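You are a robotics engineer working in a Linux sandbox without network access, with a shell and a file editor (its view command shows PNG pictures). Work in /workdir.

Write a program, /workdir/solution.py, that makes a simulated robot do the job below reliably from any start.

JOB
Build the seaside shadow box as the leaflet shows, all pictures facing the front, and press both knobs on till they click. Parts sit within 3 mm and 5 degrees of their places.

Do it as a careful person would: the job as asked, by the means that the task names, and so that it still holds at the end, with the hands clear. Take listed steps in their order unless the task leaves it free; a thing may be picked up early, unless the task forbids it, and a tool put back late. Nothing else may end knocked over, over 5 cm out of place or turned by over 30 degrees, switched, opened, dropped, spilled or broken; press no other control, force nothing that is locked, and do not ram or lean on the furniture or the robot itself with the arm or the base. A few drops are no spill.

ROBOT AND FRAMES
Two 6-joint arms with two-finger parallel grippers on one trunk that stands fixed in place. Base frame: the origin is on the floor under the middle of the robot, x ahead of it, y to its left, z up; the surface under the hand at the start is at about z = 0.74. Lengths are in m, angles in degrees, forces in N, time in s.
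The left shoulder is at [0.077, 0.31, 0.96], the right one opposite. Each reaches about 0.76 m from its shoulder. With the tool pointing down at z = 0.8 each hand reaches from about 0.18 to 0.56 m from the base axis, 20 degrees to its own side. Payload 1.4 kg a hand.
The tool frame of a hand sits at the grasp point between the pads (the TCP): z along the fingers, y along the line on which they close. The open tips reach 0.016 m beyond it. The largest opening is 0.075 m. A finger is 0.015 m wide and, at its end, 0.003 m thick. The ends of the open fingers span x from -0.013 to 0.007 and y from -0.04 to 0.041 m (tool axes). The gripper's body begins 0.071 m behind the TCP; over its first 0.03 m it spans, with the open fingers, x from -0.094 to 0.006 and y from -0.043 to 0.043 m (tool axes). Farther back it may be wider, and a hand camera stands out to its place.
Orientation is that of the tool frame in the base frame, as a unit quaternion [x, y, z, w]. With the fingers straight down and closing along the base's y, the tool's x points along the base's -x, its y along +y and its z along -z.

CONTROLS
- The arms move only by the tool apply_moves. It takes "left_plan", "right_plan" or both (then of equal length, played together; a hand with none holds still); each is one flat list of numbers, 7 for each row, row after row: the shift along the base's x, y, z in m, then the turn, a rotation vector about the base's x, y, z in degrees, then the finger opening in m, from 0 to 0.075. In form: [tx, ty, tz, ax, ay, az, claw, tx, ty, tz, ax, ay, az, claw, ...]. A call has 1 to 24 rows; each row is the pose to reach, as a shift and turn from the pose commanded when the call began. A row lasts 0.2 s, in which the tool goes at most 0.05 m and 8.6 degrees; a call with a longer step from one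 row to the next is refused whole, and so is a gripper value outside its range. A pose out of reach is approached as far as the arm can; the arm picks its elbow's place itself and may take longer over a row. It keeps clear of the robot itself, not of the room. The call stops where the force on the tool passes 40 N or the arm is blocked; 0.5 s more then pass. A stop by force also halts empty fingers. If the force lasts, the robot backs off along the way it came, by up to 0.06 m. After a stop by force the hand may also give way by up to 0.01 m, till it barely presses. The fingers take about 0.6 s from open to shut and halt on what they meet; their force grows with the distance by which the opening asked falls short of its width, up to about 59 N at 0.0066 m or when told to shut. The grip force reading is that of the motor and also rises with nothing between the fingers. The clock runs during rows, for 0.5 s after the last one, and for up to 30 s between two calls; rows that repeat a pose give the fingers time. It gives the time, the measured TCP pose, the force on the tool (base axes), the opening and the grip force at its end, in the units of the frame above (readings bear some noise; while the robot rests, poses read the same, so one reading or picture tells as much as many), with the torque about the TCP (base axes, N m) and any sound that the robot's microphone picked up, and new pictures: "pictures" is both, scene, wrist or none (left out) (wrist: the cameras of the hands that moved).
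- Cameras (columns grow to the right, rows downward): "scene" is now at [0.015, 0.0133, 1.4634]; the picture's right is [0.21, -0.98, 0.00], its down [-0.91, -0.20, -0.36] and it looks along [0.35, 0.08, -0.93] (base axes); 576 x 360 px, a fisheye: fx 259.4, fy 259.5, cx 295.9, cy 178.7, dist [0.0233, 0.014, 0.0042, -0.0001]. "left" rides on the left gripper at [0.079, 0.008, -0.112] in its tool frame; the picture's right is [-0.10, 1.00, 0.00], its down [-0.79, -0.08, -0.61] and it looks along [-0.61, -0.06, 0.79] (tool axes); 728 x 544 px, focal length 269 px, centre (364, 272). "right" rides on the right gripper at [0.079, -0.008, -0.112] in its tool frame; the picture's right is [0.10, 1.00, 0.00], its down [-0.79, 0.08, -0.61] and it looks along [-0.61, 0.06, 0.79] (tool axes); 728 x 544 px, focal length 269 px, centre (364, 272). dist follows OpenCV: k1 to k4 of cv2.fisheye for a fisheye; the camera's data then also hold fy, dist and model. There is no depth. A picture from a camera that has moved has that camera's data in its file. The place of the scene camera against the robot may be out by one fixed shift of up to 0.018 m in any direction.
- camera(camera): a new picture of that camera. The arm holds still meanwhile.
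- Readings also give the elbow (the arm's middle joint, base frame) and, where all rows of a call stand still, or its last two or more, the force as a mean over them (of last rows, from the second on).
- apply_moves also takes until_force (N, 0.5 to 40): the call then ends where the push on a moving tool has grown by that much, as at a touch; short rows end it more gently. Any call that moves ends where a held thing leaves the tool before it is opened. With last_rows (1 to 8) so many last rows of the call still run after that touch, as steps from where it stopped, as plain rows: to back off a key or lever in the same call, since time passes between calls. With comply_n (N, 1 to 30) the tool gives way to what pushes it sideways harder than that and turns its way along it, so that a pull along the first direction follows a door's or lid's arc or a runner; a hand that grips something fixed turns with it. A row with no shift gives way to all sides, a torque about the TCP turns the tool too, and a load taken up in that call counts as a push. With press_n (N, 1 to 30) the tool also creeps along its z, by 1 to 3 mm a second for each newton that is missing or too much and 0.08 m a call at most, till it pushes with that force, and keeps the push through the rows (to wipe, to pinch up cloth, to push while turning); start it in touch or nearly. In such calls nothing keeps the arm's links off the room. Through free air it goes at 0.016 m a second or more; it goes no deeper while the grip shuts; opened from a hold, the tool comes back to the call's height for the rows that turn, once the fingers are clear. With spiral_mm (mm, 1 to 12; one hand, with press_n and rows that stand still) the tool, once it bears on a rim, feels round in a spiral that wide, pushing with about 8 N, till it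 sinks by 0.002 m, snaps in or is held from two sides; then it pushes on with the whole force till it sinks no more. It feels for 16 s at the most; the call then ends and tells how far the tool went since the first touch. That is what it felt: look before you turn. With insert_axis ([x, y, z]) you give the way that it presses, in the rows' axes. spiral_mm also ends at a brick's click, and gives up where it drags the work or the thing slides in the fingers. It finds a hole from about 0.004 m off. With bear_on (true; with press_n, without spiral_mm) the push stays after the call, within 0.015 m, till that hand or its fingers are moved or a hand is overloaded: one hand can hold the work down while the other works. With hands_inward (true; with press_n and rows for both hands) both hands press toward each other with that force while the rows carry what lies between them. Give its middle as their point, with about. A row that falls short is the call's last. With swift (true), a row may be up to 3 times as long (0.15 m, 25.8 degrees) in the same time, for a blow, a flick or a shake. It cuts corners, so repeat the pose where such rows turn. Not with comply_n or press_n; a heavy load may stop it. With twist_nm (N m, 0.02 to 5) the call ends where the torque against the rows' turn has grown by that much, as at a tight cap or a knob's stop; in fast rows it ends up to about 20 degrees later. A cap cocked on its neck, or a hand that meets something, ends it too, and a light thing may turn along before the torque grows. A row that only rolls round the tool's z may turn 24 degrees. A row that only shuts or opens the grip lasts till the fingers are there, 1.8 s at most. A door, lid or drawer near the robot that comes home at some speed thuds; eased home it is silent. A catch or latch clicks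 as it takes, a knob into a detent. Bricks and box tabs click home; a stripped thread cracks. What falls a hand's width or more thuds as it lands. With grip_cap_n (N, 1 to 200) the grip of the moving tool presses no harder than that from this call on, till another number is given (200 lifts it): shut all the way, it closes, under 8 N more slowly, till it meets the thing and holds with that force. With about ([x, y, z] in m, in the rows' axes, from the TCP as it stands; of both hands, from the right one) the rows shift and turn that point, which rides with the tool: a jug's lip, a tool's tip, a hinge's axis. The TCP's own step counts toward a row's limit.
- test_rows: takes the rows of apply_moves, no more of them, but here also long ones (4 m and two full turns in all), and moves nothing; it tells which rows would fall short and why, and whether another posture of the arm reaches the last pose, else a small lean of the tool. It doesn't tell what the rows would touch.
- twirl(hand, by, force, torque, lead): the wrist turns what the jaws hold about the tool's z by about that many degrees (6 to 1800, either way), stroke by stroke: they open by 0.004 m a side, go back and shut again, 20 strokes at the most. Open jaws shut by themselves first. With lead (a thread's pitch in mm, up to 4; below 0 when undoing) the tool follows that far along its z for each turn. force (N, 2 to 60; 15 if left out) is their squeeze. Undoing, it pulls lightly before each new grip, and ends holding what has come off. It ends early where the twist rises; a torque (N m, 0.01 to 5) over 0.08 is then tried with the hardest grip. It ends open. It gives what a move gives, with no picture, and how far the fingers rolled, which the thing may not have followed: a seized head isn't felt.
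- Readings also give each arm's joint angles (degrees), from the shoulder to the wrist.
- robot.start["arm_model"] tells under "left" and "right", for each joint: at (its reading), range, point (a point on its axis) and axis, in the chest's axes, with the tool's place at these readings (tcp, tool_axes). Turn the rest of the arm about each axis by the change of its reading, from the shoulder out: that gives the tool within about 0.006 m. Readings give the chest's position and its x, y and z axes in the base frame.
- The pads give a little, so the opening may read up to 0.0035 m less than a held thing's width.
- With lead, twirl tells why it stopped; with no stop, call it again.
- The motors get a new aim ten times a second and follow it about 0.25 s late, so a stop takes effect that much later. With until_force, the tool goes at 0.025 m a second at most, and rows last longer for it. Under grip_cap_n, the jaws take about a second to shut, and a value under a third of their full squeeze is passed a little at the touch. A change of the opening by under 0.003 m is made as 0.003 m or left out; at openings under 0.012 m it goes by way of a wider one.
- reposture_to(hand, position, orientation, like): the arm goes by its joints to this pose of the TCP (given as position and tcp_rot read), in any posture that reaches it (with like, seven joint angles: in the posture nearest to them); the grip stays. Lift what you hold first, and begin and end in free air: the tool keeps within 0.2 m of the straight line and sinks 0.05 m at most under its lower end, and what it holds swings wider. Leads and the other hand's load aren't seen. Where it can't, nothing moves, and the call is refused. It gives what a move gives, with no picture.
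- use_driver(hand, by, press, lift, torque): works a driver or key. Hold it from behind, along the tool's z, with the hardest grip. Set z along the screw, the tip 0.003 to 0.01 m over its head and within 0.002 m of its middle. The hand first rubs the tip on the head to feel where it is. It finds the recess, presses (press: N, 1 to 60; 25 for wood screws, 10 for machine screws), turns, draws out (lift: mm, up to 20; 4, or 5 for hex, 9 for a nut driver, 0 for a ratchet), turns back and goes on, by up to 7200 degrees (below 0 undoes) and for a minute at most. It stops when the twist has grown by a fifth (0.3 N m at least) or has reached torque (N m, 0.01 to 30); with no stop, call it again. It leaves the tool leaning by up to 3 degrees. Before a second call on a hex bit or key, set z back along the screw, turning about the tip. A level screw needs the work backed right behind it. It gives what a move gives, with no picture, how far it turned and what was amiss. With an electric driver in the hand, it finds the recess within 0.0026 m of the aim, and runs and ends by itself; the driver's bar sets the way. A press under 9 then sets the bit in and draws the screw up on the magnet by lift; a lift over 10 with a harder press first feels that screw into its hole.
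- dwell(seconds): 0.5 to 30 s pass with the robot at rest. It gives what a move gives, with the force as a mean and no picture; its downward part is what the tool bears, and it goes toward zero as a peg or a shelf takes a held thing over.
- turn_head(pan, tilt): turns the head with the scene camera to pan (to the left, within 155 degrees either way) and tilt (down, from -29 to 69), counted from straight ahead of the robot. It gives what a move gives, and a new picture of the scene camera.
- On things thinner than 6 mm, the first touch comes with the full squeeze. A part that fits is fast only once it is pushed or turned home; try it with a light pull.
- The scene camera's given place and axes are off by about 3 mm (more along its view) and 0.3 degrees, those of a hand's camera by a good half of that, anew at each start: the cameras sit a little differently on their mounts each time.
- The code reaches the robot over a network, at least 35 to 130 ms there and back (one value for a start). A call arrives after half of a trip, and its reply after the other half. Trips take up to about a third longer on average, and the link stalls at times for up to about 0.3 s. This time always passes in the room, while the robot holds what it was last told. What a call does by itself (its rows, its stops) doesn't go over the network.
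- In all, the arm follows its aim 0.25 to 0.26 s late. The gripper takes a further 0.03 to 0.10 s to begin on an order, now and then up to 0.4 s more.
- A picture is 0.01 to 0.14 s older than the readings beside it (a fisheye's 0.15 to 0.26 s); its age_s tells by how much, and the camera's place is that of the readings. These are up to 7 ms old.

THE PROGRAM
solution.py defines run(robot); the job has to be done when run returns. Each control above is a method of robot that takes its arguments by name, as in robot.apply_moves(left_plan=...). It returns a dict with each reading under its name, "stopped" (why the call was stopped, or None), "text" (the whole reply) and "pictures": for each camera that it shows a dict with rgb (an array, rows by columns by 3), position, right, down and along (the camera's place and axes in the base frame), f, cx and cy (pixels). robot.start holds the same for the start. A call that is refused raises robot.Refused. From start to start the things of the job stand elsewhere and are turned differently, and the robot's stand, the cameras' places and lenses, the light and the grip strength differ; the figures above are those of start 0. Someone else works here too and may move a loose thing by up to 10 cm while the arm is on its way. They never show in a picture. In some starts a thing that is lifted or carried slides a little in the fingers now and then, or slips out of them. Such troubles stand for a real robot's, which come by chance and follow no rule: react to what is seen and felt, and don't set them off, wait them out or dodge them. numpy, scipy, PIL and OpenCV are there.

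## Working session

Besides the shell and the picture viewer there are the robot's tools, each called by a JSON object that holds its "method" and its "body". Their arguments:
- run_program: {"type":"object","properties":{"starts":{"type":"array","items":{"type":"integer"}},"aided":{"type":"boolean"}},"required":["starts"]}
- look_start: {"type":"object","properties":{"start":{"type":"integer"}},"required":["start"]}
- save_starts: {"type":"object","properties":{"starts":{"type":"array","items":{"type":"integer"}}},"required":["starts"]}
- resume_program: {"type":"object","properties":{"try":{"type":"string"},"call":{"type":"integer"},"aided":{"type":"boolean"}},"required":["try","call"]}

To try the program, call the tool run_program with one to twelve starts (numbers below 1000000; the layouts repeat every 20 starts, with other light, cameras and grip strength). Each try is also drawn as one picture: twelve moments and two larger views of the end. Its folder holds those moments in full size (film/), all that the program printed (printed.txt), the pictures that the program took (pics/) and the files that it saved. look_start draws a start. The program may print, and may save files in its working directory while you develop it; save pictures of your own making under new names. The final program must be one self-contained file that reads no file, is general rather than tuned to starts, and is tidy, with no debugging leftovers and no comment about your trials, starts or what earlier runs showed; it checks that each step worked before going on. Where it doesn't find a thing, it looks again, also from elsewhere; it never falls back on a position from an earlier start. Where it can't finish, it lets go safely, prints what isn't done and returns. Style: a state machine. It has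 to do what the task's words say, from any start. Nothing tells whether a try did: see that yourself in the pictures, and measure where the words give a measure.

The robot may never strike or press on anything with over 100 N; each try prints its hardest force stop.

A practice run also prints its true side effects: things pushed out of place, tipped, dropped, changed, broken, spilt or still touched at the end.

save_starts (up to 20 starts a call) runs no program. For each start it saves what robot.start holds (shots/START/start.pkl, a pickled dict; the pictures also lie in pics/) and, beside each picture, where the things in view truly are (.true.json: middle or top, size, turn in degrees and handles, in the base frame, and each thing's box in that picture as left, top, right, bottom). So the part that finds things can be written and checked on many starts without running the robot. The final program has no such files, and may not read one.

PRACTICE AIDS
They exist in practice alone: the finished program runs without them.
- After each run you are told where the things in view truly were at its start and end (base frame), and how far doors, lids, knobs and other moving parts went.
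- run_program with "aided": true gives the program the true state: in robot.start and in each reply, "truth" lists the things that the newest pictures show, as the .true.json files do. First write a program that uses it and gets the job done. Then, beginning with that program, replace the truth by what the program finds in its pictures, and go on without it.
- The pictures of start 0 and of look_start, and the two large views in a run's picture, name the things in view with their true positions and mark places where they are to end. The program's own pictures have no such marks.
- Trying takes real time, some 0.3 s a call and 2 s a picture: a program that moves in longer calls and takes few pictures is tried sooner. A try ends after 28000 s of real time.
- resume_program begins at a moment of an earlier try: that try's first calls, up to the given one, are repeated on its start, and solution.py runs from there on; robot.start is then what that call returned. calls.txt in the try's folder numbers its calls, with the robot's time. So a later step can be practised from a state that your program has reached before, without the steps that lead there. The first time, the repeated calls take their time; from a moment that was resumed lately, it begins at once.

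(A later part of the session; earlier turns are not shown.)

```bash
cd /workdir; wc -l src/*.py; cat src/80_job.py
```

```text
     9 src/00_head.py
    93 src/10_geometry.py
    76 src/15_chain.py
   170 src/20_render.py
   204 src/30_track.py
   270 src/40_parts.py
   137 src/50_belief.py
   215 src/55_view.py
   280 src/60_arm.py
   178 src/65_kit.py
   347 src/70_plan.py
    80 src/72_fitting.py
   280 src/75_crew.py
   395 src/80_job.py
  2734 total
# ---------------------------------------------------------------------------
# The job, as a state machine: each state does one step and returns the next
# ---------------------------------------------------------------------------
class Job(Crew):
    """Builds the parts in, one after the other."""
    PECKS = ((0, 0), (0, 0), (0, 1.2), (0, -1.2), (2, 0), (-2, 0))
    MOST_STATES, MOST_TROUBLES, MOST_PINCHES = 60, 5, 5

    def __init__(self, robot):
        super().__init__(robot)
        self.todo, self.borrowed, self.eyes, self.pinched = list(self.kit.parts), {}, [], []
        self.states = self.troubles = self.misses = self.clicks = self.shifts = 0
        self.part = self.grip = self.lift = self.fitting = self.mover = self.goal = None
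        self.stand, self.shaken = np.eye(4), False

    def run(self):
        state = self.survey
        while state is not None:
            self.states += 1
            try:
                state = state()
            except (Trouble, self.robot.Refused) as trouble:
                print(f"Trouble: {trouble}.")
                self.troubles += 1
                state = self.recover if self.troubles <= self.MOST_TROUBLES + 2 else self.give_up

    def spent(self):
        """Whether the present part has taken too many steps, or has given too much trouble."""
        return self.states > self.MOST_STATES or self.troubles > self.MOST_TROUBLES

    def clicked(self):
        """Whether a click has been heard since the present part was picked up."""
        return self.fitting.arm.clicks > self.clicks

    def leaning(self, most=1.8 * MM):
        """The cutouts that lean in their sockets, so that their tops are off by more than a distance."""
        return [part for part in self.kit.cutouts
                if part not in self.todo and part.height * np.radians(tilt(part.local)) > most]

    def survey(self):
        """Finds everything with the scene camera; what stays hidden is sought with the hands' cameras."""
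        kit = self.kit
        self.park(*self.arms.values())
        known = [thing for thing in kit.things() if thing.parent is None and thing is not kit.leaflet]
        for view in self.views():
            if known:
                for thing in known:
                    self.belief.loosen(thing, flat(2, 0.1 if thing in kit.knobs else 1))
                matches = self.study(view, known[0])
                kit.unknown += [thing for thing in known if not witnessed(matches, thing).seen]
                known = []
            kit.seek_unknown(view)
            if not kit.unknown:
                return self.choose if self.plan.homes else self.calibrate
        raise Trouble("not in sight: " + ", ".join(thing.name for thing in kit.unknown))

    def calibrate(self):
        """Each hand looks at its board and at the box, which tells how its joints are off."""
        boards = self.kit.boards
        for arm in reversed(self.arms.values()):
            self.park(self.other(arm))
            for thing in (boards[arm.side], self.kit.box):
                if self.visit(arm, self.plan.overlooks(arm, thing.pose()[:3, 3])):
                    self.find_fingers(arm, self.sight(arm, thing))
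        self.plan.homes = {board: board.pose() for board in boards.values()}
        return self.choose

    def choose(self):
        """Decides what has to be done before the next part can be built in."""
        if self.held():
            part = self.held()
            fits = np.isfinite(self.plan.seat_option(part, part.local, BRUSH)[0])
            slid = not within(inverse(part.local), self.grip, 0.012, 8)
            if self.spent() or self.misses > 1 or (slid and not fits):
                return self.put_back
            return self.carry if fits else self.make_way
        if self.spent():
            return self.give_up
        if not self.todo:
            return self.tidy
        if any(self.pinched.count(part) < self.MOST_PINCHES for part in self.leaning()):
            return self.straighten
        if self.shifts < 5 and not within(self.kit.box.pose(), self.stand, 0.015, 8):
            return self.arrange
        if self.shaken and self.todo[0] in (self.kit.parts[len(self.kit.cutouts)], self.kit.lid):
            return self.review
        return self.prepare

    def arrange(self):
        """Sends the box to where all the remaining parts can be built in, unless it stands well enough."""
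        box = self.kit.box
        inertia = 3 + 2 * self.shifts + len(self.kit.with_riders(box))
        self.stand, self.mover, self.goal = box.pose(), box, self.plan.box_goal(self.todo, inertia)
        if self.goal is None:
            return self.choose
        self.shifts += 1
        return self.drag

    def prepare(self):
        """Chooses the grip for the next part. Its board is drawn nearer first if it is hard to reach."""
        part = self.part = self.todo[0]
        if np.isinf(self.plan.pick_costs(part, 6.5).min()):
            self.mover, self.goal = part.board, self.plan.board_goal(part.board, self.todo)
            if self.goal is not None:
                return self.drag
            if np.isinf(self.plan.pick_costs(part).min()):
                raise Trouble(f"the {part.name} cannot be reached")
        choice = self.plan.grip_for(part)
        if choice is None:
            return self.make_way
        self.grip, self.lift = choice
        return self.pick

    def make_way(self):
        """Sends the box to another place, since the next part cannot be built in where it stands."""
        self.mover, self.goal = self.kit.box, self.plan.box_goal(self.todo)
        if self.goal is not None:
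            return self.drag
        if self.held():
            return self.put_back
        raise Trouble(f"there is no place for the box at which the {self.todo[0].name} goes in")

    def drag(self):
        """Slides the box or a board over the table toward its goal."""
        thing, belief = self.mover, self.belief
        passengers = [part for part in self.kit.loose() if self.kit.lies_on(thing, part.pose()[:3, 3])]
        if thing is self.kit.box:
            self.shaken = True
        else:
            self.borrowed.setdefault(thing, thing.pose())
        with belief.riding(passengers, thing):
            haul = self.plan.haul(thing, self.plan.track(thing, self.goal))
            if haul is None:
                raise Trouble(f"the {thing.name} cannot be gripped")
            arm, grip, thickness, count = haul
            self.park(self.other(arm))
            if not self.take_hold(arm, thing, grip, 0.035, thickness, thickness + PICK_GAP):
                return self.choose
            track, held = self.plan.track(thing, self.goal)[:count], inverse(thing.pose()) @ arm.pose()
            try:
                arm.tow(track, held, thing.mesh.footprint())
            finally:
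                belief.put(thing, None, levelled(arm.pose() @ inverse(held)), flat(6, 4))
        arm.jaws(thickness + PICK_GAP)
        arm.rise(0.035)
        self.sight(arm, thing)
        return self.choose

    def pick(self):
        """Takes a part and lifts it clear, also of the deck. One that already stands in its seat is only set right."""
        part, kit = self.part, self.kit
        arm, base = self.arms[part.side], part.parent
        opening = self.plan.opening(part, part.pose() @ self.grip, self.lift)
        if not self.take_hold(arm, part, self.grip, self.lift, part.thickness, opening):
            return self.choose
        forward = max(DECK_EDGE + 0.02 - apply(part.pose(), part.skin[:, :3])[:, 0].min(), 0) * (base is None)
        if base is None:
            part.holder = inverse(part.board.pose()) @ shift(x=forward) @ part.pose()
        if base is kit.box:
            seat = min((part.seat @ turned for turned in part.turns), key=lambda T: gap(T, part.local)[1])
            self.fitting, self.eyes = Fitting(arm, part, base, seat, part.entry, self.lift), [arm]
        self.todo, self.misses = [part] + [other for other in self.todo if other is not part], 0
        self.belief.attach(part, arm.tool)
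        self.loosen_in_hand(part, (0.3, 3, 0.3), (3, 0.5, 3))
        centred = sigmas(0.15, (2, 0, 3) if part in kit.knobs else (1, 0, 0.2))
        self.belief.steer(part, inverse(self.grip), inverse(part.local) @ shift(*PINCH), slice(1, 6, 2), centred)
        if base is kit.box:
            return self.insert
        self.clicks = arm.clicks
        arm.glide([shift(x, 0, part.depth + z) @ arm.pose() for x, z in ((0, 0.012), (forward, 0.018))], pace=0.004)
        self.belief.loosen(part.board, flat(1, 0.5))
        self.check_grip(arm, part)
        return self.choose

    def check_grip(self, arm, part):
        if not arm.holds(part.thickness):
            raise Trouble(f"the {part.name} has slipped out of the fingers")

    def carry(self):
        """Brings the part above its seat."""
        part = self.held()
        arm = self.arms[part.side]
        _, seat, hover = self.plan.seat_option(part, part.local, BRUSH)
        fitting = self.fitting = Fitting(arm, part, self.kit.box, seat, part.entry, hover)
        heights = np.arange(hover, (PIN_TOP + 14) * MM - seat[2, 3], 0.005)
        fitting.hover = max([z for z in heights if arm.solve(fitting.aim(z))[1] > 6], default=hover)
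        if self.hover_over(fitting) and np.isfinite(self.plan.seat_option(part, part.local, BRUSH)[0]):
            return self.insert
        return self.choose

    def put_back(self):
        """Brings the part above the place from which it was taken."""
        part = self.held()
        self.fitting = Fitting(self.arms[part.side], part, part.board, part.holder, part.depth, part.depth + 0.03)
        return self.insert if self.hover_over(self.fitting) or self.hover_over(self.fitting) else self.give_up

    def hover_over(self, fitting):
        """Takes the part to where its way down starts and sees how it is held. Tells whether that place still holds."""
        arm, part = fitting.arm, fitting.part
        aimed = fitting.aim(fitting.hover)
        self.travel(arm, shift(z=0.004) @ aimed)
        self.check_grip(arm, part)
        self.sight(arm, fitting.base)
        if not within(fitting.aim(fitting.hover), aimed, 0.015, 6):
            return False
        aside = 0.3 if part in self.kit.knobs else 1.5
        self.loosen_in_hand(part, (aside, 0.05, aside), (0.3, 4, 0.1))
        self.belief.loosen(part, sigmas((0, 0, 4), 0))
        self.eyes = [self.other(arm), arm]
        if not (part.upright and self.post_watcher(fitting)):
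            self.eyes = [arm]
            self.park(self.other(arm))
            if self.check(fitting, self.eyes)[0].missing and not part.upright:
                self.loosen_in_hand(part, (aside, 0.05, aside), (0.3, 14, 0.1))
                if self.check(fitting, self.eyes)[0].missing and fitting.base is self.kit.box:
                    self.misses += 1
                    raise Trouble(f"the {part.name} is not seen in the fingers")
        return within(fitting.aim(fitting.hover), aimed, 0.015, 6)

    def insert(self):
        """Lines the part up just above its socket, grooves or pins, and lowers it home."""
        fitting = self.fitting
        arm, part = fitting.arm, fitting.part
        for offset in self.PECKS:
            if not fitting.engaged():
                fitting.approach()
                for _ in range(3):
                    arm.settle(fitting.aim(fitting.entry + 5 * MM), fitting.foot(), sigmas((2, 2, 2.5), 1.5), 3)
                    error = fitting.errors()
                    self.check_grip(arm, part)
                    self.check(fitting, self.eyes)
                    if np.abs(fitting.errors() - error).max() < 3 * MM:
                        break
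                fitting.enter(offset)
            fitting.lower(offset)
            self.check_grip(arm, part)
            laid_down = fitting.base is not self.kit.box and not part.upright
            if (fitting.guided() or laid_down) and fitting.height() < 0.02:
                return self.release
            self.belief.loosen(fitting.base, flat(1, 0.5))
            self.loosen_in_hand(part, (0.5, 0.1, 0.5), (0.7, 1.5, 0.2))
            self.check(fitting, self.eyes)
            if fitting.seated():
                return self.press if part in self.kit.knobs and fitting.base is self.kit.box else self.release
        if fitting.engaged():
            return self.release
        self.misses += 1
        raise Trouble(f"the {part.name} does not go in")

    def press(self):
        """Presses the held knob on. Without a click it is let go only if it is well down on its pin."""
        fitting = self.fitting
        self.bear_down(fitting.arm.pose(), fitting.foot())
        if not self.clicked() and fitting.height() > 2.5 * MM:
            fitting.approach()
            self.misses += 1
            raise Trouble(f"the {fitting.part.name} has not gone onto its pin")
        return self.release

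    def poke(self):
        """Presses a knob that has not clicked yet with the closed fingertips."""
        arm, knob = self.fitting.arm, self.fitting.part
        hand = pose(matrix=arm.pose()[:3, :3]) @ shift(*-PINCH)

        def above(height):
            return shift(*apply(knob.pose(), (0, 0, knob.height + height))) @ hand

        arm.jaws(0.0)
        for height in (7 * MM, 3 * MM):
            self.check(self.fitting, [arm])
            arm.settle(above(height), PINCH, sigmas(1, 1.5), 4)
        self.bear_down(above(0), PINCH)
        arm.rise(0.02, pace=0.006)
        arm.jaws(knob.thickness + PICK_GAP)
        if not self.clicked():
            raise Trouble(f"the {knob.name} does not click")
        return self.inspect

    def bear_down(self, goal, point):
        """Presses harder and harder until there is a click."""
        arm = self.fitting.arm
        for newtons in (3, 8, 13, 18, 22, 26):
            if not self.clicked():
                arm.push(goal, point, newtons)
        arm.push(goal, point, 1)
        arm.relax()

    def release(self):
        """Lets go of the part and draws back. A cutout is first stood upright, with the strain taken off it."""
        fitting = self.fitting
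        arm, part, height = fitting.arm, fitting.part, max(fitting.height(), 0)
        lift = max(self.lift, fitting.hover if fitting.entry < 0.02 else 0)
        if part in self.kit.cutouts:
            fitting.square()
            arm.relax()
            self.check(fitting, [arm])
            fitting.square()
        arm.jaws(self.plan.opening(part, arm.pose(), lift))
        self.belief.put(part, fitting.base, shift(z=height / 2) @ fitting.seat,
                        sigmas((0.5, 0.5, 1.5 + height / MM / 2), (1.5, 1, 0.7)))
        self.belief.loosen(fitting.base, flat(1, 0.5))
        self.shaken = True
        arm.rise(lift, pace=0.006)
        return self.inspect

    def inspect(self):
        """Checks that the part sits in its place."""
        fitting, kit = self.fitting, self.kit
        part = fitting.part
        if part in kit.knobs and self.clicked():
            return self.tick_off(fitting.seat)
        matches = self.check(fitting, self.eyes)
        if any(match.missing for match in matches) and not any(match.clear for match in matches):
            self.belief.loosen(part, sigmas((1, 1, 10), (2, 3, 1)))
            if not any(match.seen for match in self.check(fitting, self.eyes)):
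                if part in kit.knobs:
                    self.belief.attach(part, None)
                    kit.unknown.append(part)
                raise Trouble(f"the {part.name} is not seen in its place")
        if fitting.base is not kit.box:
            if not part.upright:
                self.belief.attach(part, None)
            return self.choose
        if part in kit.knobs and fitting.engaged():
            return self.poke
        lean = np.degrees(rotation_vector(inverse(fitting.seat) @ part.local)[0]) if part in kit.cutouts else 0
        standing = fitting.seat @ turn("x", np.clip(lean, -5, 5))
        if not within(part.local, standing, 2.5 * MM, 4):
            raise Trouble(f"the {part.name} does not sit right")
        return self.tick_off(standing)

    def tick_off(self, place):
        """The present part is done; it has this pose in the box."""
        self.belief.put(self.fitting.part, self.kit.box, place, IN_SLOT)
        self.todo.remove(self.fitting.part)
        self.states = self.troubles = 0
        return self.choose

    def review(self):
        """Looks down into the box to see which cutouts lean. The box's place is then weighed anew."""
        arm, box = self.arms[self.todo[0].side], self.kit.box
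        self.shaken, self.stand = False, np.eye(4)
        self.park(self.other(arm))
        if self.visit(arm, self.plan.overlooks(arm, box.pose()[:3, 3], 0.24, 1.0)):
            view = self.sight(arm, box)
            for cutout in self.kit.cutouts:
                self.fit_lean(view, cutout)
        return self.choose

    def straighten(self):
        """Chooses a grip with which to stand a leaning cutout upright again, if the fingers can get at it."""
        self.part = min(self.leaning(), key=self.pinched.count)
        self.pinched.append(self.part)
        cost, self.grip, self.lift = min(self.plan.pick_options(self.part, grips=self.part.crowns), key=by_first)
        return self.pick if np.isfinite(cost) else self.choose

    def tidy(self):
        """Pushes back a board that was pulled far from its place, and draws the hands away."""
        for board, home in self.borrowed.items():
            if gap(board.pose(), home)[0] > 0.035:
                self.mover, self.goal = board, home
                return self.drag
        self.park(*self.arms.values())
        print("The shadow box is built, and both knobs have clicked.")
        for part in self.leaning(4 * MM):
            print(f"Not done: the {part.name} still leans in its socket.")

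    def recover(self):
        """Gets the hands clear after a step went wrong, so that the table can be looked over anew."""
        for arm in self.arms.values():
            part = self.load(arm)
            arm.jaws(arm.opening)
            if part and arm.holds(part.thickness):
                if self.fitting and self.fitting.part is part and self.fitting.engaged():
                    return self.give_up if self.spent() else self.insert
            else:
                self.let_go(arm)
                self.kit.unknown += [part] if part else []
            self.back_off(arm)
        return self.choose if self.spent() else self.survey

    def give_up(self):
        """Sets down what is held, draws the hands away, and tells what is not done."""
        for arm in self.free_first(self.arms.values()) * 2:
            with contextlib.suppress(Trouble, self.robot.Refused):
                if self.load(arm):
                    self.creep(arm, -0.005, lambda clearance: clearance < 4 * MM)
                self.let_go(arm)
                self.back_off(arm)
                self.park(arm)
        print("Not done: " + (", ".join(part.name for part in self.todo) or "pushing the board back") + ".")


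def run(robot):
    Job(robot).run()
```

```bash
cd /workdir; cat src/65_kit.py src/70_plan.py
```

```text
# ---------------------------------------------------------------------------
# The things of the job, and the ways to hold them
# ---------------------------------------------------------------------------
PINCH = np.array([1.4 * MM, 0, FINGER_TIP])


def at(x, y, z=0.0, yaw=0.0):
    """A level pose, given in mm and degrees."""
    return shift(x * MM, y * MM, z * MM) @ turn("z", yaw)


def grips_at(place, offsets=(0,), leans=(0,), yaws=(0, 180)):
    """Tool poses that pinch across a place's y, each with how awkward it is. The fingertips reach down to the place."""
    return [(place @ at(offset, 0, 5.2 * abs(np.sin(np.radians(lean))), yaw) @ turn("y", lean) @ DOWN @ shift(*-PINCH),
             0.09 * abs(lean) + 0.1 * abs(offset)) for offset in offsets for lean in leans for yaw in yaws]


class Part(Thing):
    """A thing to be built in.

    seat is its pose in the box, and turns are the yaws under which it looks the same. entry is how far
    above the seat it meets its socket, grooves or pins, depth how deep it stands in its holder, and short
    how far above the seat it may seem to stop when it is down.
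    crowns are the grips, right at its top, for setting it upright once it stands in the box.
    """

    def __init__(self, name, mesh, side, grips, thickness, seat, entry, depth=0.0, turns=(0,), short=2.0):
        super().__init__(name, mesh, None, np.eye(4))
        self.side, self.seat, self.turns = side, seat, [turn("z", yaw) for yaw in turns]
        self.thickness, self.entry, self.depth, self.short = np.multiply((thickness, entry, depth, short), MM)
        self.height, self.sole = mesh.packed().corners[:, 2].max(), mesh.corners[mesh.corners[:, 2] < 0.1 * MM]
        self.skin = np.pad(mesh.skin(), ((0, 0), (0, 1)))
        self.tolerance = sigmas((0.6, 0.5, 2.0), (1.0, 0.7, min(np.degrees(MM / np.ptp(self.skin[:, 0])), 2)))
        body, own = hand_probes(0), Obstacles([(mesh, np.eye(4))])
        self.grips = [(grip, cost) for grip, cost in grips if own.clearance(grip, body[body[:, 3] > 0]) > 0.012]
        self.upright, self.board, self.holder, self.crowns = depth > 0, None, None, []


IN_SLOT = sigmas((0.25, 0.2, 0.15), (1.0, 0.15, 0.3))
LOOSE = sigmas((10, 10, 6), (5, 5, 8))


class Kit:
    """Everything on the table. The parts are listed in the leaflet's order."""

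    def __init__(self, belief):
        self.belief, self.parts = belief, []
        self.box, self.leaflet = self.add("box", box_mesh()), self.add("leaflet", leaflet_mesh())
        leans = (0, 15, -15, 30, -30, 45, -45)
        slots = [(holder, length, 9.5) for _, length, holder, _, _, _ in CUTOUTS.values()]
        slots += [(holder, 100, HOLDER_DEPTH) for holder in SIDE_HOLDERS]
        long_slots = [(holder, 152, HOLDER_DEPTH) for holder in (SKY_HOLDER, PANE_HOLDER)]
        self.boards = {"left": self.add("cutout board", board_mesh(slots)),
                       "right": self.add("panel board", board_mesh(long_slots, RAILS))}

        for name, (mesh, _, holder, socket, height, offsets) in CUTOUTS.items():
            grips = grips_at(at(0, 0, height), offsets, leans[:5])
            cutout = Part(name, mesh, "left", grips, 4, at(*socket, FLOOR_TOP), SOCKET_DEPTH, 9.5)
            cutout.crowns = grips_at(at(0, 0, max(height, cutout.height / MM - 14)), offsets, leans[:5])
            self.stand(cutout, holder)
        self.cutouts = list(self.parts)
        grooves, grips = POST_TOP - FLOOR_TOP, grips_at(at(0, 0, 66), (0, 15, -15), leans, (0,))
        for name, x, holder in zip(("left side panel", "right side panel"), (-82.4, 82.4), SIDE_HOLDERS):
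            seat = at(x, 0, FLOOR_TOP, 90)
            self.stand(Part(name, side_mesh(), "left", grips, 4, seat, grooves, HOLDER_DEPTH, (0, 180), 5), holder)
        grips = grips_at(at(0, 0, 67), (0, 15, -15, 35, -35), leans)
        for name, mesh, y, holder in (("sky", sky_mesh(), 56.4, SKY_HOLDER), ("pane", pane_mesh(), -56.4, PANE_HOLDER)):
            self.stand(Part(name, mesh, "right", grips, 4, at(0, y, FLOOR_TOP), grooves, HOLDER_DEPTH, short=5), holder)
        self.pane = self.parts[-1]
        self.lid = Part("top frame", lid_mesh(), "right", grips_at(at(0, 0, 11), (0, 12, -12), leans[:5], (0,)), 14,
                        at(0, 0, POST_TOP), PIN_TOP - POST_TOP, turns=(0, 180))
        lid_top = POST_TOP + LID_THICKNESS
        grips = [(grip, awkward + height / 2) for height in (4, 8)
                 for grip, awkward in grips_at(at(0, 0, height), (0,), leans[:5], (0, 15))]
        self.knobs = [Part(name, knob_mesh(), "right", grips, 18, at(*pin, lid_top), PIN_TOP - lid_top,
                           turns=range(0, 360, 30), short=5.5) for name, pin in zip(("front knob", "back knob"), PINS)]
        self.parts += [belief.add(part, LOOSE) for part in (self.lid, *self.knobs)]
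        for part in (self.lid, *self.knobs):
            part.board = self.boards["right"]
        self.unknown = [*self.boards.values(), self.box, self.leaflet, self.lid, *self.knobs]

        posts = [at(80 * x, 54 * y, POST_TOP - 16, yaw) for x, y in rectangle(-1, 1, -1, 1) for yaw in (0, 90)]
        rails = [at(x, y, BOARD_TOP + 3, 90) for x in RAILS for y in (-35, -85)]
        self.handles = {self.box: [(post, 16 * MM) for post in posts],
                        self.boards["left"]: [(at(*holder, BOARD_TOP + 3), 10.7 * MM) for holder, _, _ in slots],
                        self.boards["right"]: [(rail, 8 * MM) for rail in rails]}

    def add(self, name, mesh):
        return self.belief.add(Thing(name, mesh, None, np.eye(4)), LOOSE)

    def stand(self, part, holder):
        part.board, part.holder = self.boards[part.side], at(*holder, BOARD_TOP)
        part.parent, part.local = part.board, part.holder
        self.parts.append(self.belief.add(part, IN_SLOT))

    def with_riders(self, thing):
        return [thing] + [part for part in self.parts if part is not thing and part.rides_on(thing)]

    def things(self):
        """The things whose places are known."""
        return [thing for thing in (self.box, *self.boards.values(), self.leaflet, *self.parts)
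                if not any(thing.rides_on(other) for other in self.unknown)]

    def level(self, place):
        """The height of the surface, board or table, at a place."""
        for board in self.boards.values():
            if self.lies_on(board, place):
                return TABLE_Z + BOARD_TOP * MM
        return TABLE_Z

    def lies_on(self, board, place):
        known = board in self.boards.values() and board not in self.unknown
        return known and np.abs(apply(inverse(board.pose()), place)[:2]).max() < 0.14

    def nearest(self, place):
        """The box or board that is nearest to a place."""
        return min((self.box, *self.boards.values()),
                   key=lambda thing: (not self.lies_on(thing, place), np.linalg.norm(thing.pose()[:3, 3] - place)))

    def loose(self):
        """The parts that lie about by themselves."""
        return [part for part in self.parts if part.parent is None and part not in self.unknown]

    def seek(self, view, thing, middle, distance):
        """Searches a picture for a thing within a distance of a place. Tells whether it was found."""
        things, upright = self.with_riders(thing), turn("z", -90)
        others = [other for other in self.things() if other not in things]
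        if thing in self.knobs:
            spots = [spot for spot in view.red_spots(TABLE_Z + 0.018, 0.018)
                     if np.hypot(*(spot - middle)[:2]) < distance and not self.crowded(spot, others)]
            guesses, reach, sigma = [shift(*spot[:2], self.level(spot)) for spot in spots], 0.005, flat(4, 0.1)
        else:
            if thing is self.lid:
                yaws, z, sigma = range(0, 180, 12), TABLE_Z + 0.012, LOOSE
            else:
                yaws, z, sigma = range(0, 360, 12) if thing is self.box else range(-15, 16, 5), TABLE_Z, flat(10, 8)
                if thing is self.box and thing not in self.unknown:
                    yaws = heading(thing.pose()) + 90 + np.arange(-48, 49, 8)
            spots = np.arange(-int(distance / 0.18), int(distance / 0.18) + 1) * 0.2
            guesses = [shift(middle[0], middle[1] + y, z) @ turn("z", yaw) @ upright for yaw in yaws for y in spots]
            reach = min(distance, 0.17)
        found = view.search(things, guesses, reach, sigma, others).seen
        if found and thing in self.unknown:
            self.unknown.remove(thing)
        return found

    def seek_unknown(self, view):
        """Searches a picture for the things whose places are unknown: first the boards, then the rest near them."""
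        left, right = self.boards.values()
        for board, y in ((left, 0.25), (right, -0.33)):
            if board in self.unknown:
                self.seek(view, board, np.array([0.41, y, TABLE_Z]), 0.2)
        if left not in self.unknown and right not in self.unknown:
            middle, tray = (left.pose()[:3, 3] + right.pose()[:3, 3]) / 2, right.pose()[:3, 3]
            places = {self.box: (middle, 0.2), self.leaflet: (middle + (0.2, 0, 0), 0.17), self.lid: (tray, 0.2)}
            for thing, (place, distance) in {**places, **dict.fromkeys(self.knobs, (tray, 0.3))}.items():
                if thing in self.unknown:
                    self.seek(view, thing, place, distance)
        for part in self.parts:
            if part.upright and part in self.unknown and self.box not in self.unknown:
                self.seek_plate(view, part)

    def seek_plate(self, view, part):
        """Checks whether a lost plate has stayed in its holder or has sunk into its seat."""
        before, others = self.belief.state(), self.things()
        for base, local in ((part.board, part.holder), (self.box, part.seat)):
            self.belief.put(part, base, local, IN_SLOT)
            if view.study([part], others)[part].clear:
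                self.unknown.remove(part)
                return
            self.belief.restore(before)

    def crowded(self, spot, others):
        """Whether a red patch there belongs to another knob or to a cutout."""
        return any(np.hypot(*(spot - thing.pose()[:3, 3])[:2]) < (0.012 if thing in self.knobs else 0.05)
                   for thing in others if thing in self.knobs + self.cutouts)


# ---------------------------------------------------------------------------
# Planning: grips, where the box should stand, and how to drag it there
# ---------------------------------------------------------------------------
TABLE = Mesh().block((100, 1200), (-900, 900), (640, TABLE_Z / MM), TABLE_COLOUR), np.eye(4)
DECK_EDGE = 0.165  # the trunk's deck overhangs the table up to here
TRUNK = (Mesh().block((-100, DECK_EDGE / MM), (-480, 480), (795, 862), CHARCOAL)
         .block((-60, 50), (-50, 50), (860, 1500), CHARCOAL).block((0, 120), (240, 360), (860, 1020), CHARCOAL)
         .block((0, 120), (-360, -240), (860, 1020), CHARCOAL), np.eye(4))
NEIGHBOURS = Mesh().block((190, 500), (-140, 200), (0, 110), WHITE)
PICK_GAP, RELEASE_GAP, BRUSH = 18 * MM, 8.5 * MM, 3 * MM


def strain(clearance, spare, least=2.0):
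    """The cost of a pose with so much clearance and so many degrees to spare; infinite if they are too few."""
    feasible = (np.asarray(clearance) > 1.5 * MM) & (spare > least)
    return np.where(feasible, 0.012 / np.maximum(clearance, MM) + 20 / np.maximum(spare, 1), np.inf)


def level_poses(x, y, yaw):
    """Poses on the table for arrays of places and headings."""
    x, y, yaw = np.broadcast_arrays(x, y, yaw)
    poses = np.zeros(x.shape + (4, 4))
    poses[..., :3, :3] = spins(np.array([0, 0, 1.0]), np.radians(yaw))
    poses[..., 3] = np.stack([x, y, np.full(x.shape, TABLE_Z), np.ones(x.shape)], -1)
    return poses


def levelled(T):
    return level_poses(T[0, 3], T[1, 3], heading(T))


def with_load(part, held):
    """Probes of the hand and of a part that it holds at a pose."""
    return np.vstack([hand_probes(part.thickness), np.c_[apply(held, part.skin[:, :3]), part.skin[:, 3]]])


def way_in(part, tool, obstacles, held):
    """The clearance on the way down to a tool pose that seats a part, and the height at which that way starts."""
    probes, hand = with_load(part, held), hand_probes(part.thickness + RELEASE_GAP)
    height = part.entry + 0.014
    while height < 0.14 and obstacles.clearance(shift(z=height) @ tool, probes) < 0.014:
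        height += 0.007
    return min(obstacles.clearance(shift(z=z) @ tool, hand) for z in np.arange(0, height, 0.02)), height


def apart(first, second):
    """The least gap between two sets of balls."""
    return (np.linalg.norm(first[:, None, :3] - second[:, :3], axis=2) - first[:, 3:] - second[:, 3]).min()


def camera_ring():
    """Poses all round the origin from which a hand's camera sees it clear of the fingers, and how awkward each is."""
    inward = pose(matrix=np.array([[0, 0, -1], [-1, 0, 0], [0, 1, 0.0]]))
    places = [turn("z", azimuth) @ turn("y", -elevation) @ shift(x=distance) @ inward for azimuth in range(0, 360, 15)
              for elevation in (25, 35, 45, 55, 65, 77) for distance in (0.22, 0.27, 0.32, 0.39)]
    aims = list(itertools.product((0, 30, -30, 60, -60), (0, 27, -27)))
    turned = [turn("z", roll) @ turn("y", pan) @ turn("x", -13 if pan else -19) for roll, pan in aims]
    costs = np.tile(np.abs(aims) @ (1 / 150, 1 / 60), len(places))
    return (np.array(places)[:, None] @ turned).reshape(-1, 4, 4), costs


RING, RING_COSTS = camera_ring()


class Floor:
    """How far each place on the table is from the things that stand on it."""
    CELL, CORNER = 0.004, np.array([0.0, -0.9])

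    def __init__(self, items, front):
        free = np.ones((450, 250), np.uint8)
        for mesh, T in items:
            corners = (apply(T, mesh.packed().corners)[:, :2] - self.CORNER) / self.CELL
            cv2.fillConvexPoly(free, cv2.convexHull(np.rint(corners).astype(np.int32)), 0)
        free[:, :int(front / self.CELL)] = 0
        inside = cv2.distanceTransform(1 - free, cv2.DIST_L2, 5)
        self.field = (cv2.distanceTransform(free, cv2.DIST_L2, 5) - inside) * self.CELL

    def clearance(self, thing, poses):
        """The gap round the thing's footprint at each pose."""
        ring = thing.mesh.footprint()[:, :2]
        outline = np.vstack([np.linspace(a, b, 10, endpoint=False) for a, b in zip(ring, np.roll(ring, 1, 0))])
        points = outline @ np.swapaxes(poses[..., :2, :2], -1, -2) + poses[..., None, :2, 3]
        cells = np.clip(np.rint((points - self.CORNER) / self.CELL).astype(int), 0, (249, 449))
        return self.field[cells[..., 1], cells[..., 0]].min(-1)


class Planner:
    """Chooses poses that are within reach and clear of the room."""

    def __init__(self, kit, arms):
        self.kit, self.arms, self.seatings, self.homes = kit, arms, {}, {}

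    def obstacles(self, arm=None, without=()):
        """What a hand has to keep clear of; with an arm given, the other arm too."""
        items = [thing.item() for thing in self.kit.things() if thing not in without] + [TABLE, TRUNK]
< truncated lines 274-287 >
... = [thing.item() for thing in self.kit.things() if thing not in riders]
        return Floor(items, self.front() if mover is self.kit.box else 0)

    def opening(self, part, tool, lift):
        """The opening that leaves the most room on both sides of the fingers, on their way up from a part."""
        obstacles = self.obstacles(without=[part])

        def tightness(extra):
            hand = hand_probes(part.thickness + extra)
            outside = min(obstacles.clearance(shift(z=z) @ tool, hand) for z in np.linspace(0, lift, 4))
            return 2 / extra + 1 / max(outside, 0.1 * MM)

        return part.thickness + min((RELEASE_GAP, 12 * MM, PICK_GAP, 24 * MM), key=tightness)

    def pick_options(self, part, least=2.0, move=np.eye(4), grips=None):
        """For each grip, the cost of taking the part (moved, if a move is given), the grip to use, and the lift."""
        arm, obstacles, options = self.arms[part.side], self.obstacles(without=[part]), []
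        if part.parent is arm.tool:
            return [(0.0, inverse(part.local), 0.0)]
        shut, narrow, wide = (hand_probes(part.thickness + extra) for extra in (0, RELEASE_GAP, PICK_GAP))

        def cost_of(tools, spare):
            """Where there is little room the fingers open less, and beside a loose part they may brush a thing."""
            inner = obstacles.clearance(tools[0], shut)
            room = min(inner, *(obstacles.clearance(tool, wide) for tool in tools))
            if room > 6 * MM:
                return strain(room, spare)
            room = min(inner, *(obstacles.clearance(tool, narrow) for tool in tools))
            return min(2 + strain(room, spare), 12 + strain(room + BRUSH * (part.parent is None), spare))

        usable = {option[0] for option in self.seating(part)} if grips is None else range(len(grips))
        for number, (grip, awkward) in enumerate(grips or part.grips):
            lift = max(part.height - apply(grip, PINCH)[2], part.depth) + 0.016
            best = np.inf, grip, lift
            for turned in part.turns * (number in usable):
                tools = [shift(z=z) @ part.pose() @ turned @ grip for z in (0, lift / 2, lift)]
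                spare = arm.solve(move @ tools)[1].min()
                if spare > least:
                    best = min(best, (awkward + cost_of(tools, spare), turned @ grip, lift), key=by_first)
            options.append(best)
        return options

    def pick_costs(self, part, least=2.0, move=np.eye(4)):
        return np.array([cost for cost, _, _ in self.pick_options(part, least, move)])

    def seating(self, part):
        """For each grip and turn of the part: its number, the tool's poses in the box (down and up), and the clearance.

        A part in the hand has just the one grip, which may brush what is round it.
        """
        held = part.parent is self.arms[part.side].tool
        if held or part not in self.seatings:
            earlier = self.kit.parts[:self.kit.parts.index(part)]
            obstacles = Obstacles([(self.kit.box.mesh, np.eye(4))] + [(other.mesh, other.seat) for other in earlier])
            grips, options = [inverse(part.local)] if held else [grip for grip, _ in part.grips], []
            for (number, grip), turned in itertools.product(enumerate(grips), part.turns):
                tool = part.seat @ turned @ grip
                clearance, height = way_in(part, tool, obstacles, inverse(grip))
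                if clearance + BRUSH * held > 1.5 * MM:
                    options.append((number, np.array([tool, shift(z=height) @ tool]), clearance + BRUSH * held))
            if held:
                return options
            self.seatings[part] = options
        return self.seatings[part]

    def build_costs(self, part, picks, boxes, least):
        """The cost of building the part in, for each grip (rows) and each pose of the box (columns).

        Every way of seating it is tried for the last pose, only the best ones for the rest.
        """
        costs = np.full((len(picks), len(boxes)), np.inf)
        options = sorted(self.seating(part), key=lambda option: picks[option[0]] + 0.012 / option[2])
        least = np.broadcast_to(least, len(boxes))
        for rank, (number, tools, clearance) in enumerate(options):
            if np.isfinite(picks[number]):
                some = slice(0 if rank < 48 else -1, None)
                spare = self.arms[part.side].solve(boxes[some, None] @ tools)[1].min(1)
                cost = picks[number] + strain(clearance, spare, least[some])
                costs[number, some] = np.minimum(costs[number, some], cost)
        return costs

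    def seat_option(self, part, held, brush=0.0):
        """The cost, the seat in the box and the height to start from, for a part held at a pose in the hand."""
        arm, obstacles, best = self.arms[part.side], self.obstacles(without=[part]), (np.inf, part.seat, 0)
        for turned in part.turns:
            tool = self.kit.box.pose() @ part.seat @ turned @ inverse(held)
            if arm.solve(tool)[1] > 1:
                clearance, height = way_in(part, tool, obstacles, held)
                cost = strain(clearance + brush, arm.solve([tool, shift(z=height) @ tool])[1].min(), 1)
                best = min(best, (cost, part.seat @ turned, height), key=by_first)
        return best

    def grip_for(self, part):
        """The best (grip, lift) with which the part can be both taken and built in as things stand, or None."""
        options = self.pick_options(part)
        costs = self.build_costs(part, [cost for cost, _, _ in options], self.kit.box.pose()[None], 3)[:, 0]
        for brush, number in itertools.product((0, BRUSH), np.argsort(costs)[:min(np.isfinite(costs).sum(), 16)]):
            _, grip, lift = options[number]
            if np.isfinite(self.seat_option(part, inverse(grip), brush)[0]):
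                return grip, lift
        return None

    def box_goal(self, parts, inertia=None):
        """A new pose of the box at which as many as can be of the next parts go in with ease, or None.

        With inertia the present pose competes too, by that much cheaper, and None is given if it wins.
        """
        box, here = self.kit.box, self.kit.box.pose()
        middle = np.mean([home[1, 3] for home in self.homes.values()])
        x, y, yaw = (values.ravel() for values in np.meshgrid(
            self.front() + np.arange(0.07, 0.27, 0.01), middle + np.arange(-0.16, 0.17, 0.02), np.arange(0, 360, 7.5)))
        boxes = level_poses(x, y, yaw)
        room, behind = self.floor(box).clearance(box, boxes), Floor([self.kit.leaflet.item()], 0).clearance(box, boxes)
        effort = np.abs(wrap(yaw - heading(here))) / 60 + 8 * np.hypot(x - here[0, 3], y - here[1, 3])
        free = (room > 0.012) & (behind > 0.035) & (effort > 0.1)
        boxes, total = boxes[free], (effort + 0.06 / np.clip(room, MM, 0.05))[free]
        least = np.full(len(boxes), 4.5)
        if inertia is not None:
            boxes, total, least = np.vstack([boxes, [here]]), np.r_[total, -inertia], np.r_[least, 3]
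        for part in parts:
            picks = self.pick_costs(part)
            if np.isinf(picks.min()):
                picks = [3 * awkward for _, awkward in part.grips]
            costs = self.build_costs(part, picks, boxes, least).min(0)
            served = np.isfinite(costs)
            if not served.any():
                if part is parts[0]:
                    return None
                break
            boxes, total, least = boxes[served], (total + 0.4 * costs)[served], least[served]
        goal = boxes[total.argmin()]
        return None if np.array_equal(goal, here) else goal

    def board_goal(self, board, parts):
        """The nearest pose of a board at which its next part, and if can be the rest, are in easy reach; or None."""
        parts = [part for part in parts if part is parts[0] or part.parent is board]
        room = 0.1 + apply(inverse(self.homes[board]), board.pose()[:3, 3])[1]
        if self.kit.lies_on(board, parts[0].pose()[:3, 3]):
            for wanted, least, pull in itertools.product((parts, parts[:1]), (11, 7), np.arange(0.02, room, 0.01)):
                goal = board.pose() @ shift(y=-pull)
                move = goal @ inverse(board.pose())
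                if all(np.isfinite(self.pick_costs(part, least, move).min()) for part in wanted):
                    return goal
        return None

    def track(self, thing, goal):
        """Level poses along which the thing slides to a goal with room around it."""
        start, floor = thing.pose(), self.floor(thing)
        a, b, arc = start[:2, 3], goal[:2, 3], wrap(heading(goal) - heading(start))
        offsets = np.stack(np.meshgrid(*[np.arange(-0.12, 0.121, 0.02)] * 2), -1).reshape(-1, 2)
        vias, shares, best = (a + b) / 2 + offsets, np.linspace(0, 3, 37), (np.inf, None)
        ends = floor.clearance(thing, np.array([start, goal]))
        needed = np.minimum(0.025, np.minimum(ends[0] + 0.015 * shares, ends[1] + 0.015 * shares[::-1]) - 0.004)
        pull = np.interp(shares, range(4), (0, 1, 1, 0))[:, None]
        places = np.where(shares[:, None] < 1.5, a, b) * (1 - pull) + vias[:, None] * pull
        for first, second in ((0.5, 0.5), (0.25, 0.75), (0, 1), (0, 0.5), (0.5, 1), (0, 0), (1, 1)):
            yaws = heading(start) + arc * np.interp(shares, range(4), (0, first, second, 1))
            poses = level_poses(places[..., 0], places[..., 1], yaws)
            costs = (np.linalg.norm(vias - a, axis=1) + np.linalg.norm(vias - b, axis=1) + 0.1 * np.hypot(*offsets.T)
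                     + 20 * np.maximum(needed - floor.clearance(thing, poses), 0).max(1))
            best = min(best, (costs.min(), poses[costs.argmin()]), key=by_first)
        return best[1]

    def haul(self, thing, track):
        """How to drag a thing along as much of a track as can be: arm, grip, thickness, and number of poses."""
        free = [arm for arm in self.arms.values() if arm.opening > 0]
        riders = self.kit.with_riders(thing)
        holds = [(place, thickness, None, 0) for place, thickness in self.kit.handles[thing]]
        holds += [(part.local @ at(x, 0, 70), part.thickness, part, 4) for part in riders[1:]
                  if part.depth == HOLDER_DEPTH * MM for x in (0, 22, -22)]
        if self.kit.lid in riders and thing is self.kit.box:
            holds.append((self.kit.lid.local @ at(0, 0, 15), self.kit.lid.thickness, self.kit.lid, 8))
        room, best = self.obstacles(without=riders), (np.inf, None)
        for place, thickness, rider, extra in holds:
            own = Obstacles([other.item() for other in riders if other is not rider])
            hand = hand_probes(thickness + PICK_GAP)
            for (grip, awkward), arm in itertools.product(grips_at(place, leans=(0, 20, -20)), free):
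                angles, spare = arm.solve(track @ grip)
                spare = np.minimum.accumulate(np.minimum(spare, arm.solve(shift(z=0.035) @ track @ grip)[1]))
                smooth = np.cumprod(np.abs(np.diff(angles, axis=0, prepend=angles[:1])).max(1) < 60) > 0
                count = int(((spare > 3) & smooth).sum())
                if count > 3 and 2 * (len(track) - count) < best[0]:
                    clearance = min([own.clearance(shift(z=z) @ thing.pose() @ grip, hand) for z in (0, 0.02)]
                                    + [room.clearance(T @ grip, hand) - 0.004 for T in track[:count:4]])
                    cost = 2 * (len(track) - count) + extra + awkward + strain(clearance, spare[count - 1])
                    best = min(best, (cost, (arm, grip, thickness, count)), key=by_first)
        return best[1]

    def viewpoints(self, arm, point, costs, company):
        """Tool poses, the best first, from which a hand's camera sees a point and its arm keeps off some balls.

        costs tells how much each place of the camera's ring is disliked.
        """
        tools = shift(*point) @ RING @ inverse(arm.camera.local)
        angles, spare = arm.solve(tools)
        costs = np.where(spare > 6, costs + RING_COSTS + 4 / np.maximum(spare, 6), np.inf)
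        sights = point + np.linspace(0.2, 0.9, 8)[:, None, None] * RING[:, :3, 3]
        hidden = Obstacles([TRUNK]).distances(sights.reshape(-1, 3)).min(0).reshape(len(sights), -1).min(0) < 0.025
        costs, obstacles, hand, used = costs + 3 * hidden, self.obstacles(), hand_probes(arm.opening), set()
        for k in np.argsort(costs)[:np.isfinite(costs).sum()]:
            place = tuple(RING[k, :3, 3].round(3))
            if place not in used and obstacles.clearance(tools[k], hand) > 0.035:
                if apart(arm.balls(angles[k]), company) > 0.06:
                    used.add(place)
                    yield tools[k]

    def overlooks(self, arm, place, distance=0.32, steepness=0.9):
        """Tool poses for a look down on a place, from about a distance and a sine of elevation."""
        distances = np.linalg.norm(RING[:, :3, 3], axis=1)
        costs = np.abs(distances - distance) / 0.05 + np.abs(RING[:, 2, 3] / distances - steepness) / 0.1
        other = next(other for other in self.arms.values() if other is not arm)
        return self.viewpoints(arm, np.add(place, (0, 0, 0.03)), costs, other.balls(other.joints.angles))

    def lookouts(self, arm, holder, part, seated):
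        """Tool poses, the best first, from which a free hand's camera sees the face of a plate in the other hand.

        It is to be seen where it is, and also with the holder's tool at the pose that seats it.
        """
        tools = holder.pose(), seated
        company = np.vstack([holder.balls(angles) for angles in holder.solve(tools)[0]])
        scenery = [thing.item() for thing in self.kit.things() if thing is not part] + holder.links() + [TRUNK]
        point = np.mean([apply(tool @ part.local, (0, 0, part.height / 2)) for tool in tools], 0)
        places = RING[:, :3, 3]
        facing = -places @ part.pose()[:3, 1] / (places ** 2).sum(1)
        costs = -2 * np.maximum(facing, -0.8 * facing) - 4 * np.minimum(arm.outward * places[:, 1], 0.05)

        def merit(tool):
            camera, areas = tool @ arm.camera.local, []
            for held in tools:
                items = [(part.mesh, held @ part.local), *hand_items(held, holder.width), *hand_items(tool, arm.width)]
                areas.append((render(items + scenery, camera, arm.lens.scaled(0.4), 1)[1] == 0).sum())
            return (areas[0] + 0.5 * areas[1]) * (1 if (camera[:3, 3] - point) @ part.pose()[:3, 1] < 0 else 0.7)

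        found = [(merit(tool), tool) for tool in itertools.islice(self.viewpoints(arm, point, costs, company), 8)]
        if apart(arm.balls(arm.joints.angles), company) > 0.05:
            found.append((1.4 * merit(arm.pose()), arm.pose()))
        return [tool for merit, tool in sorted(found, key=lambda pair: -pair[0]) if merit > 0]
```

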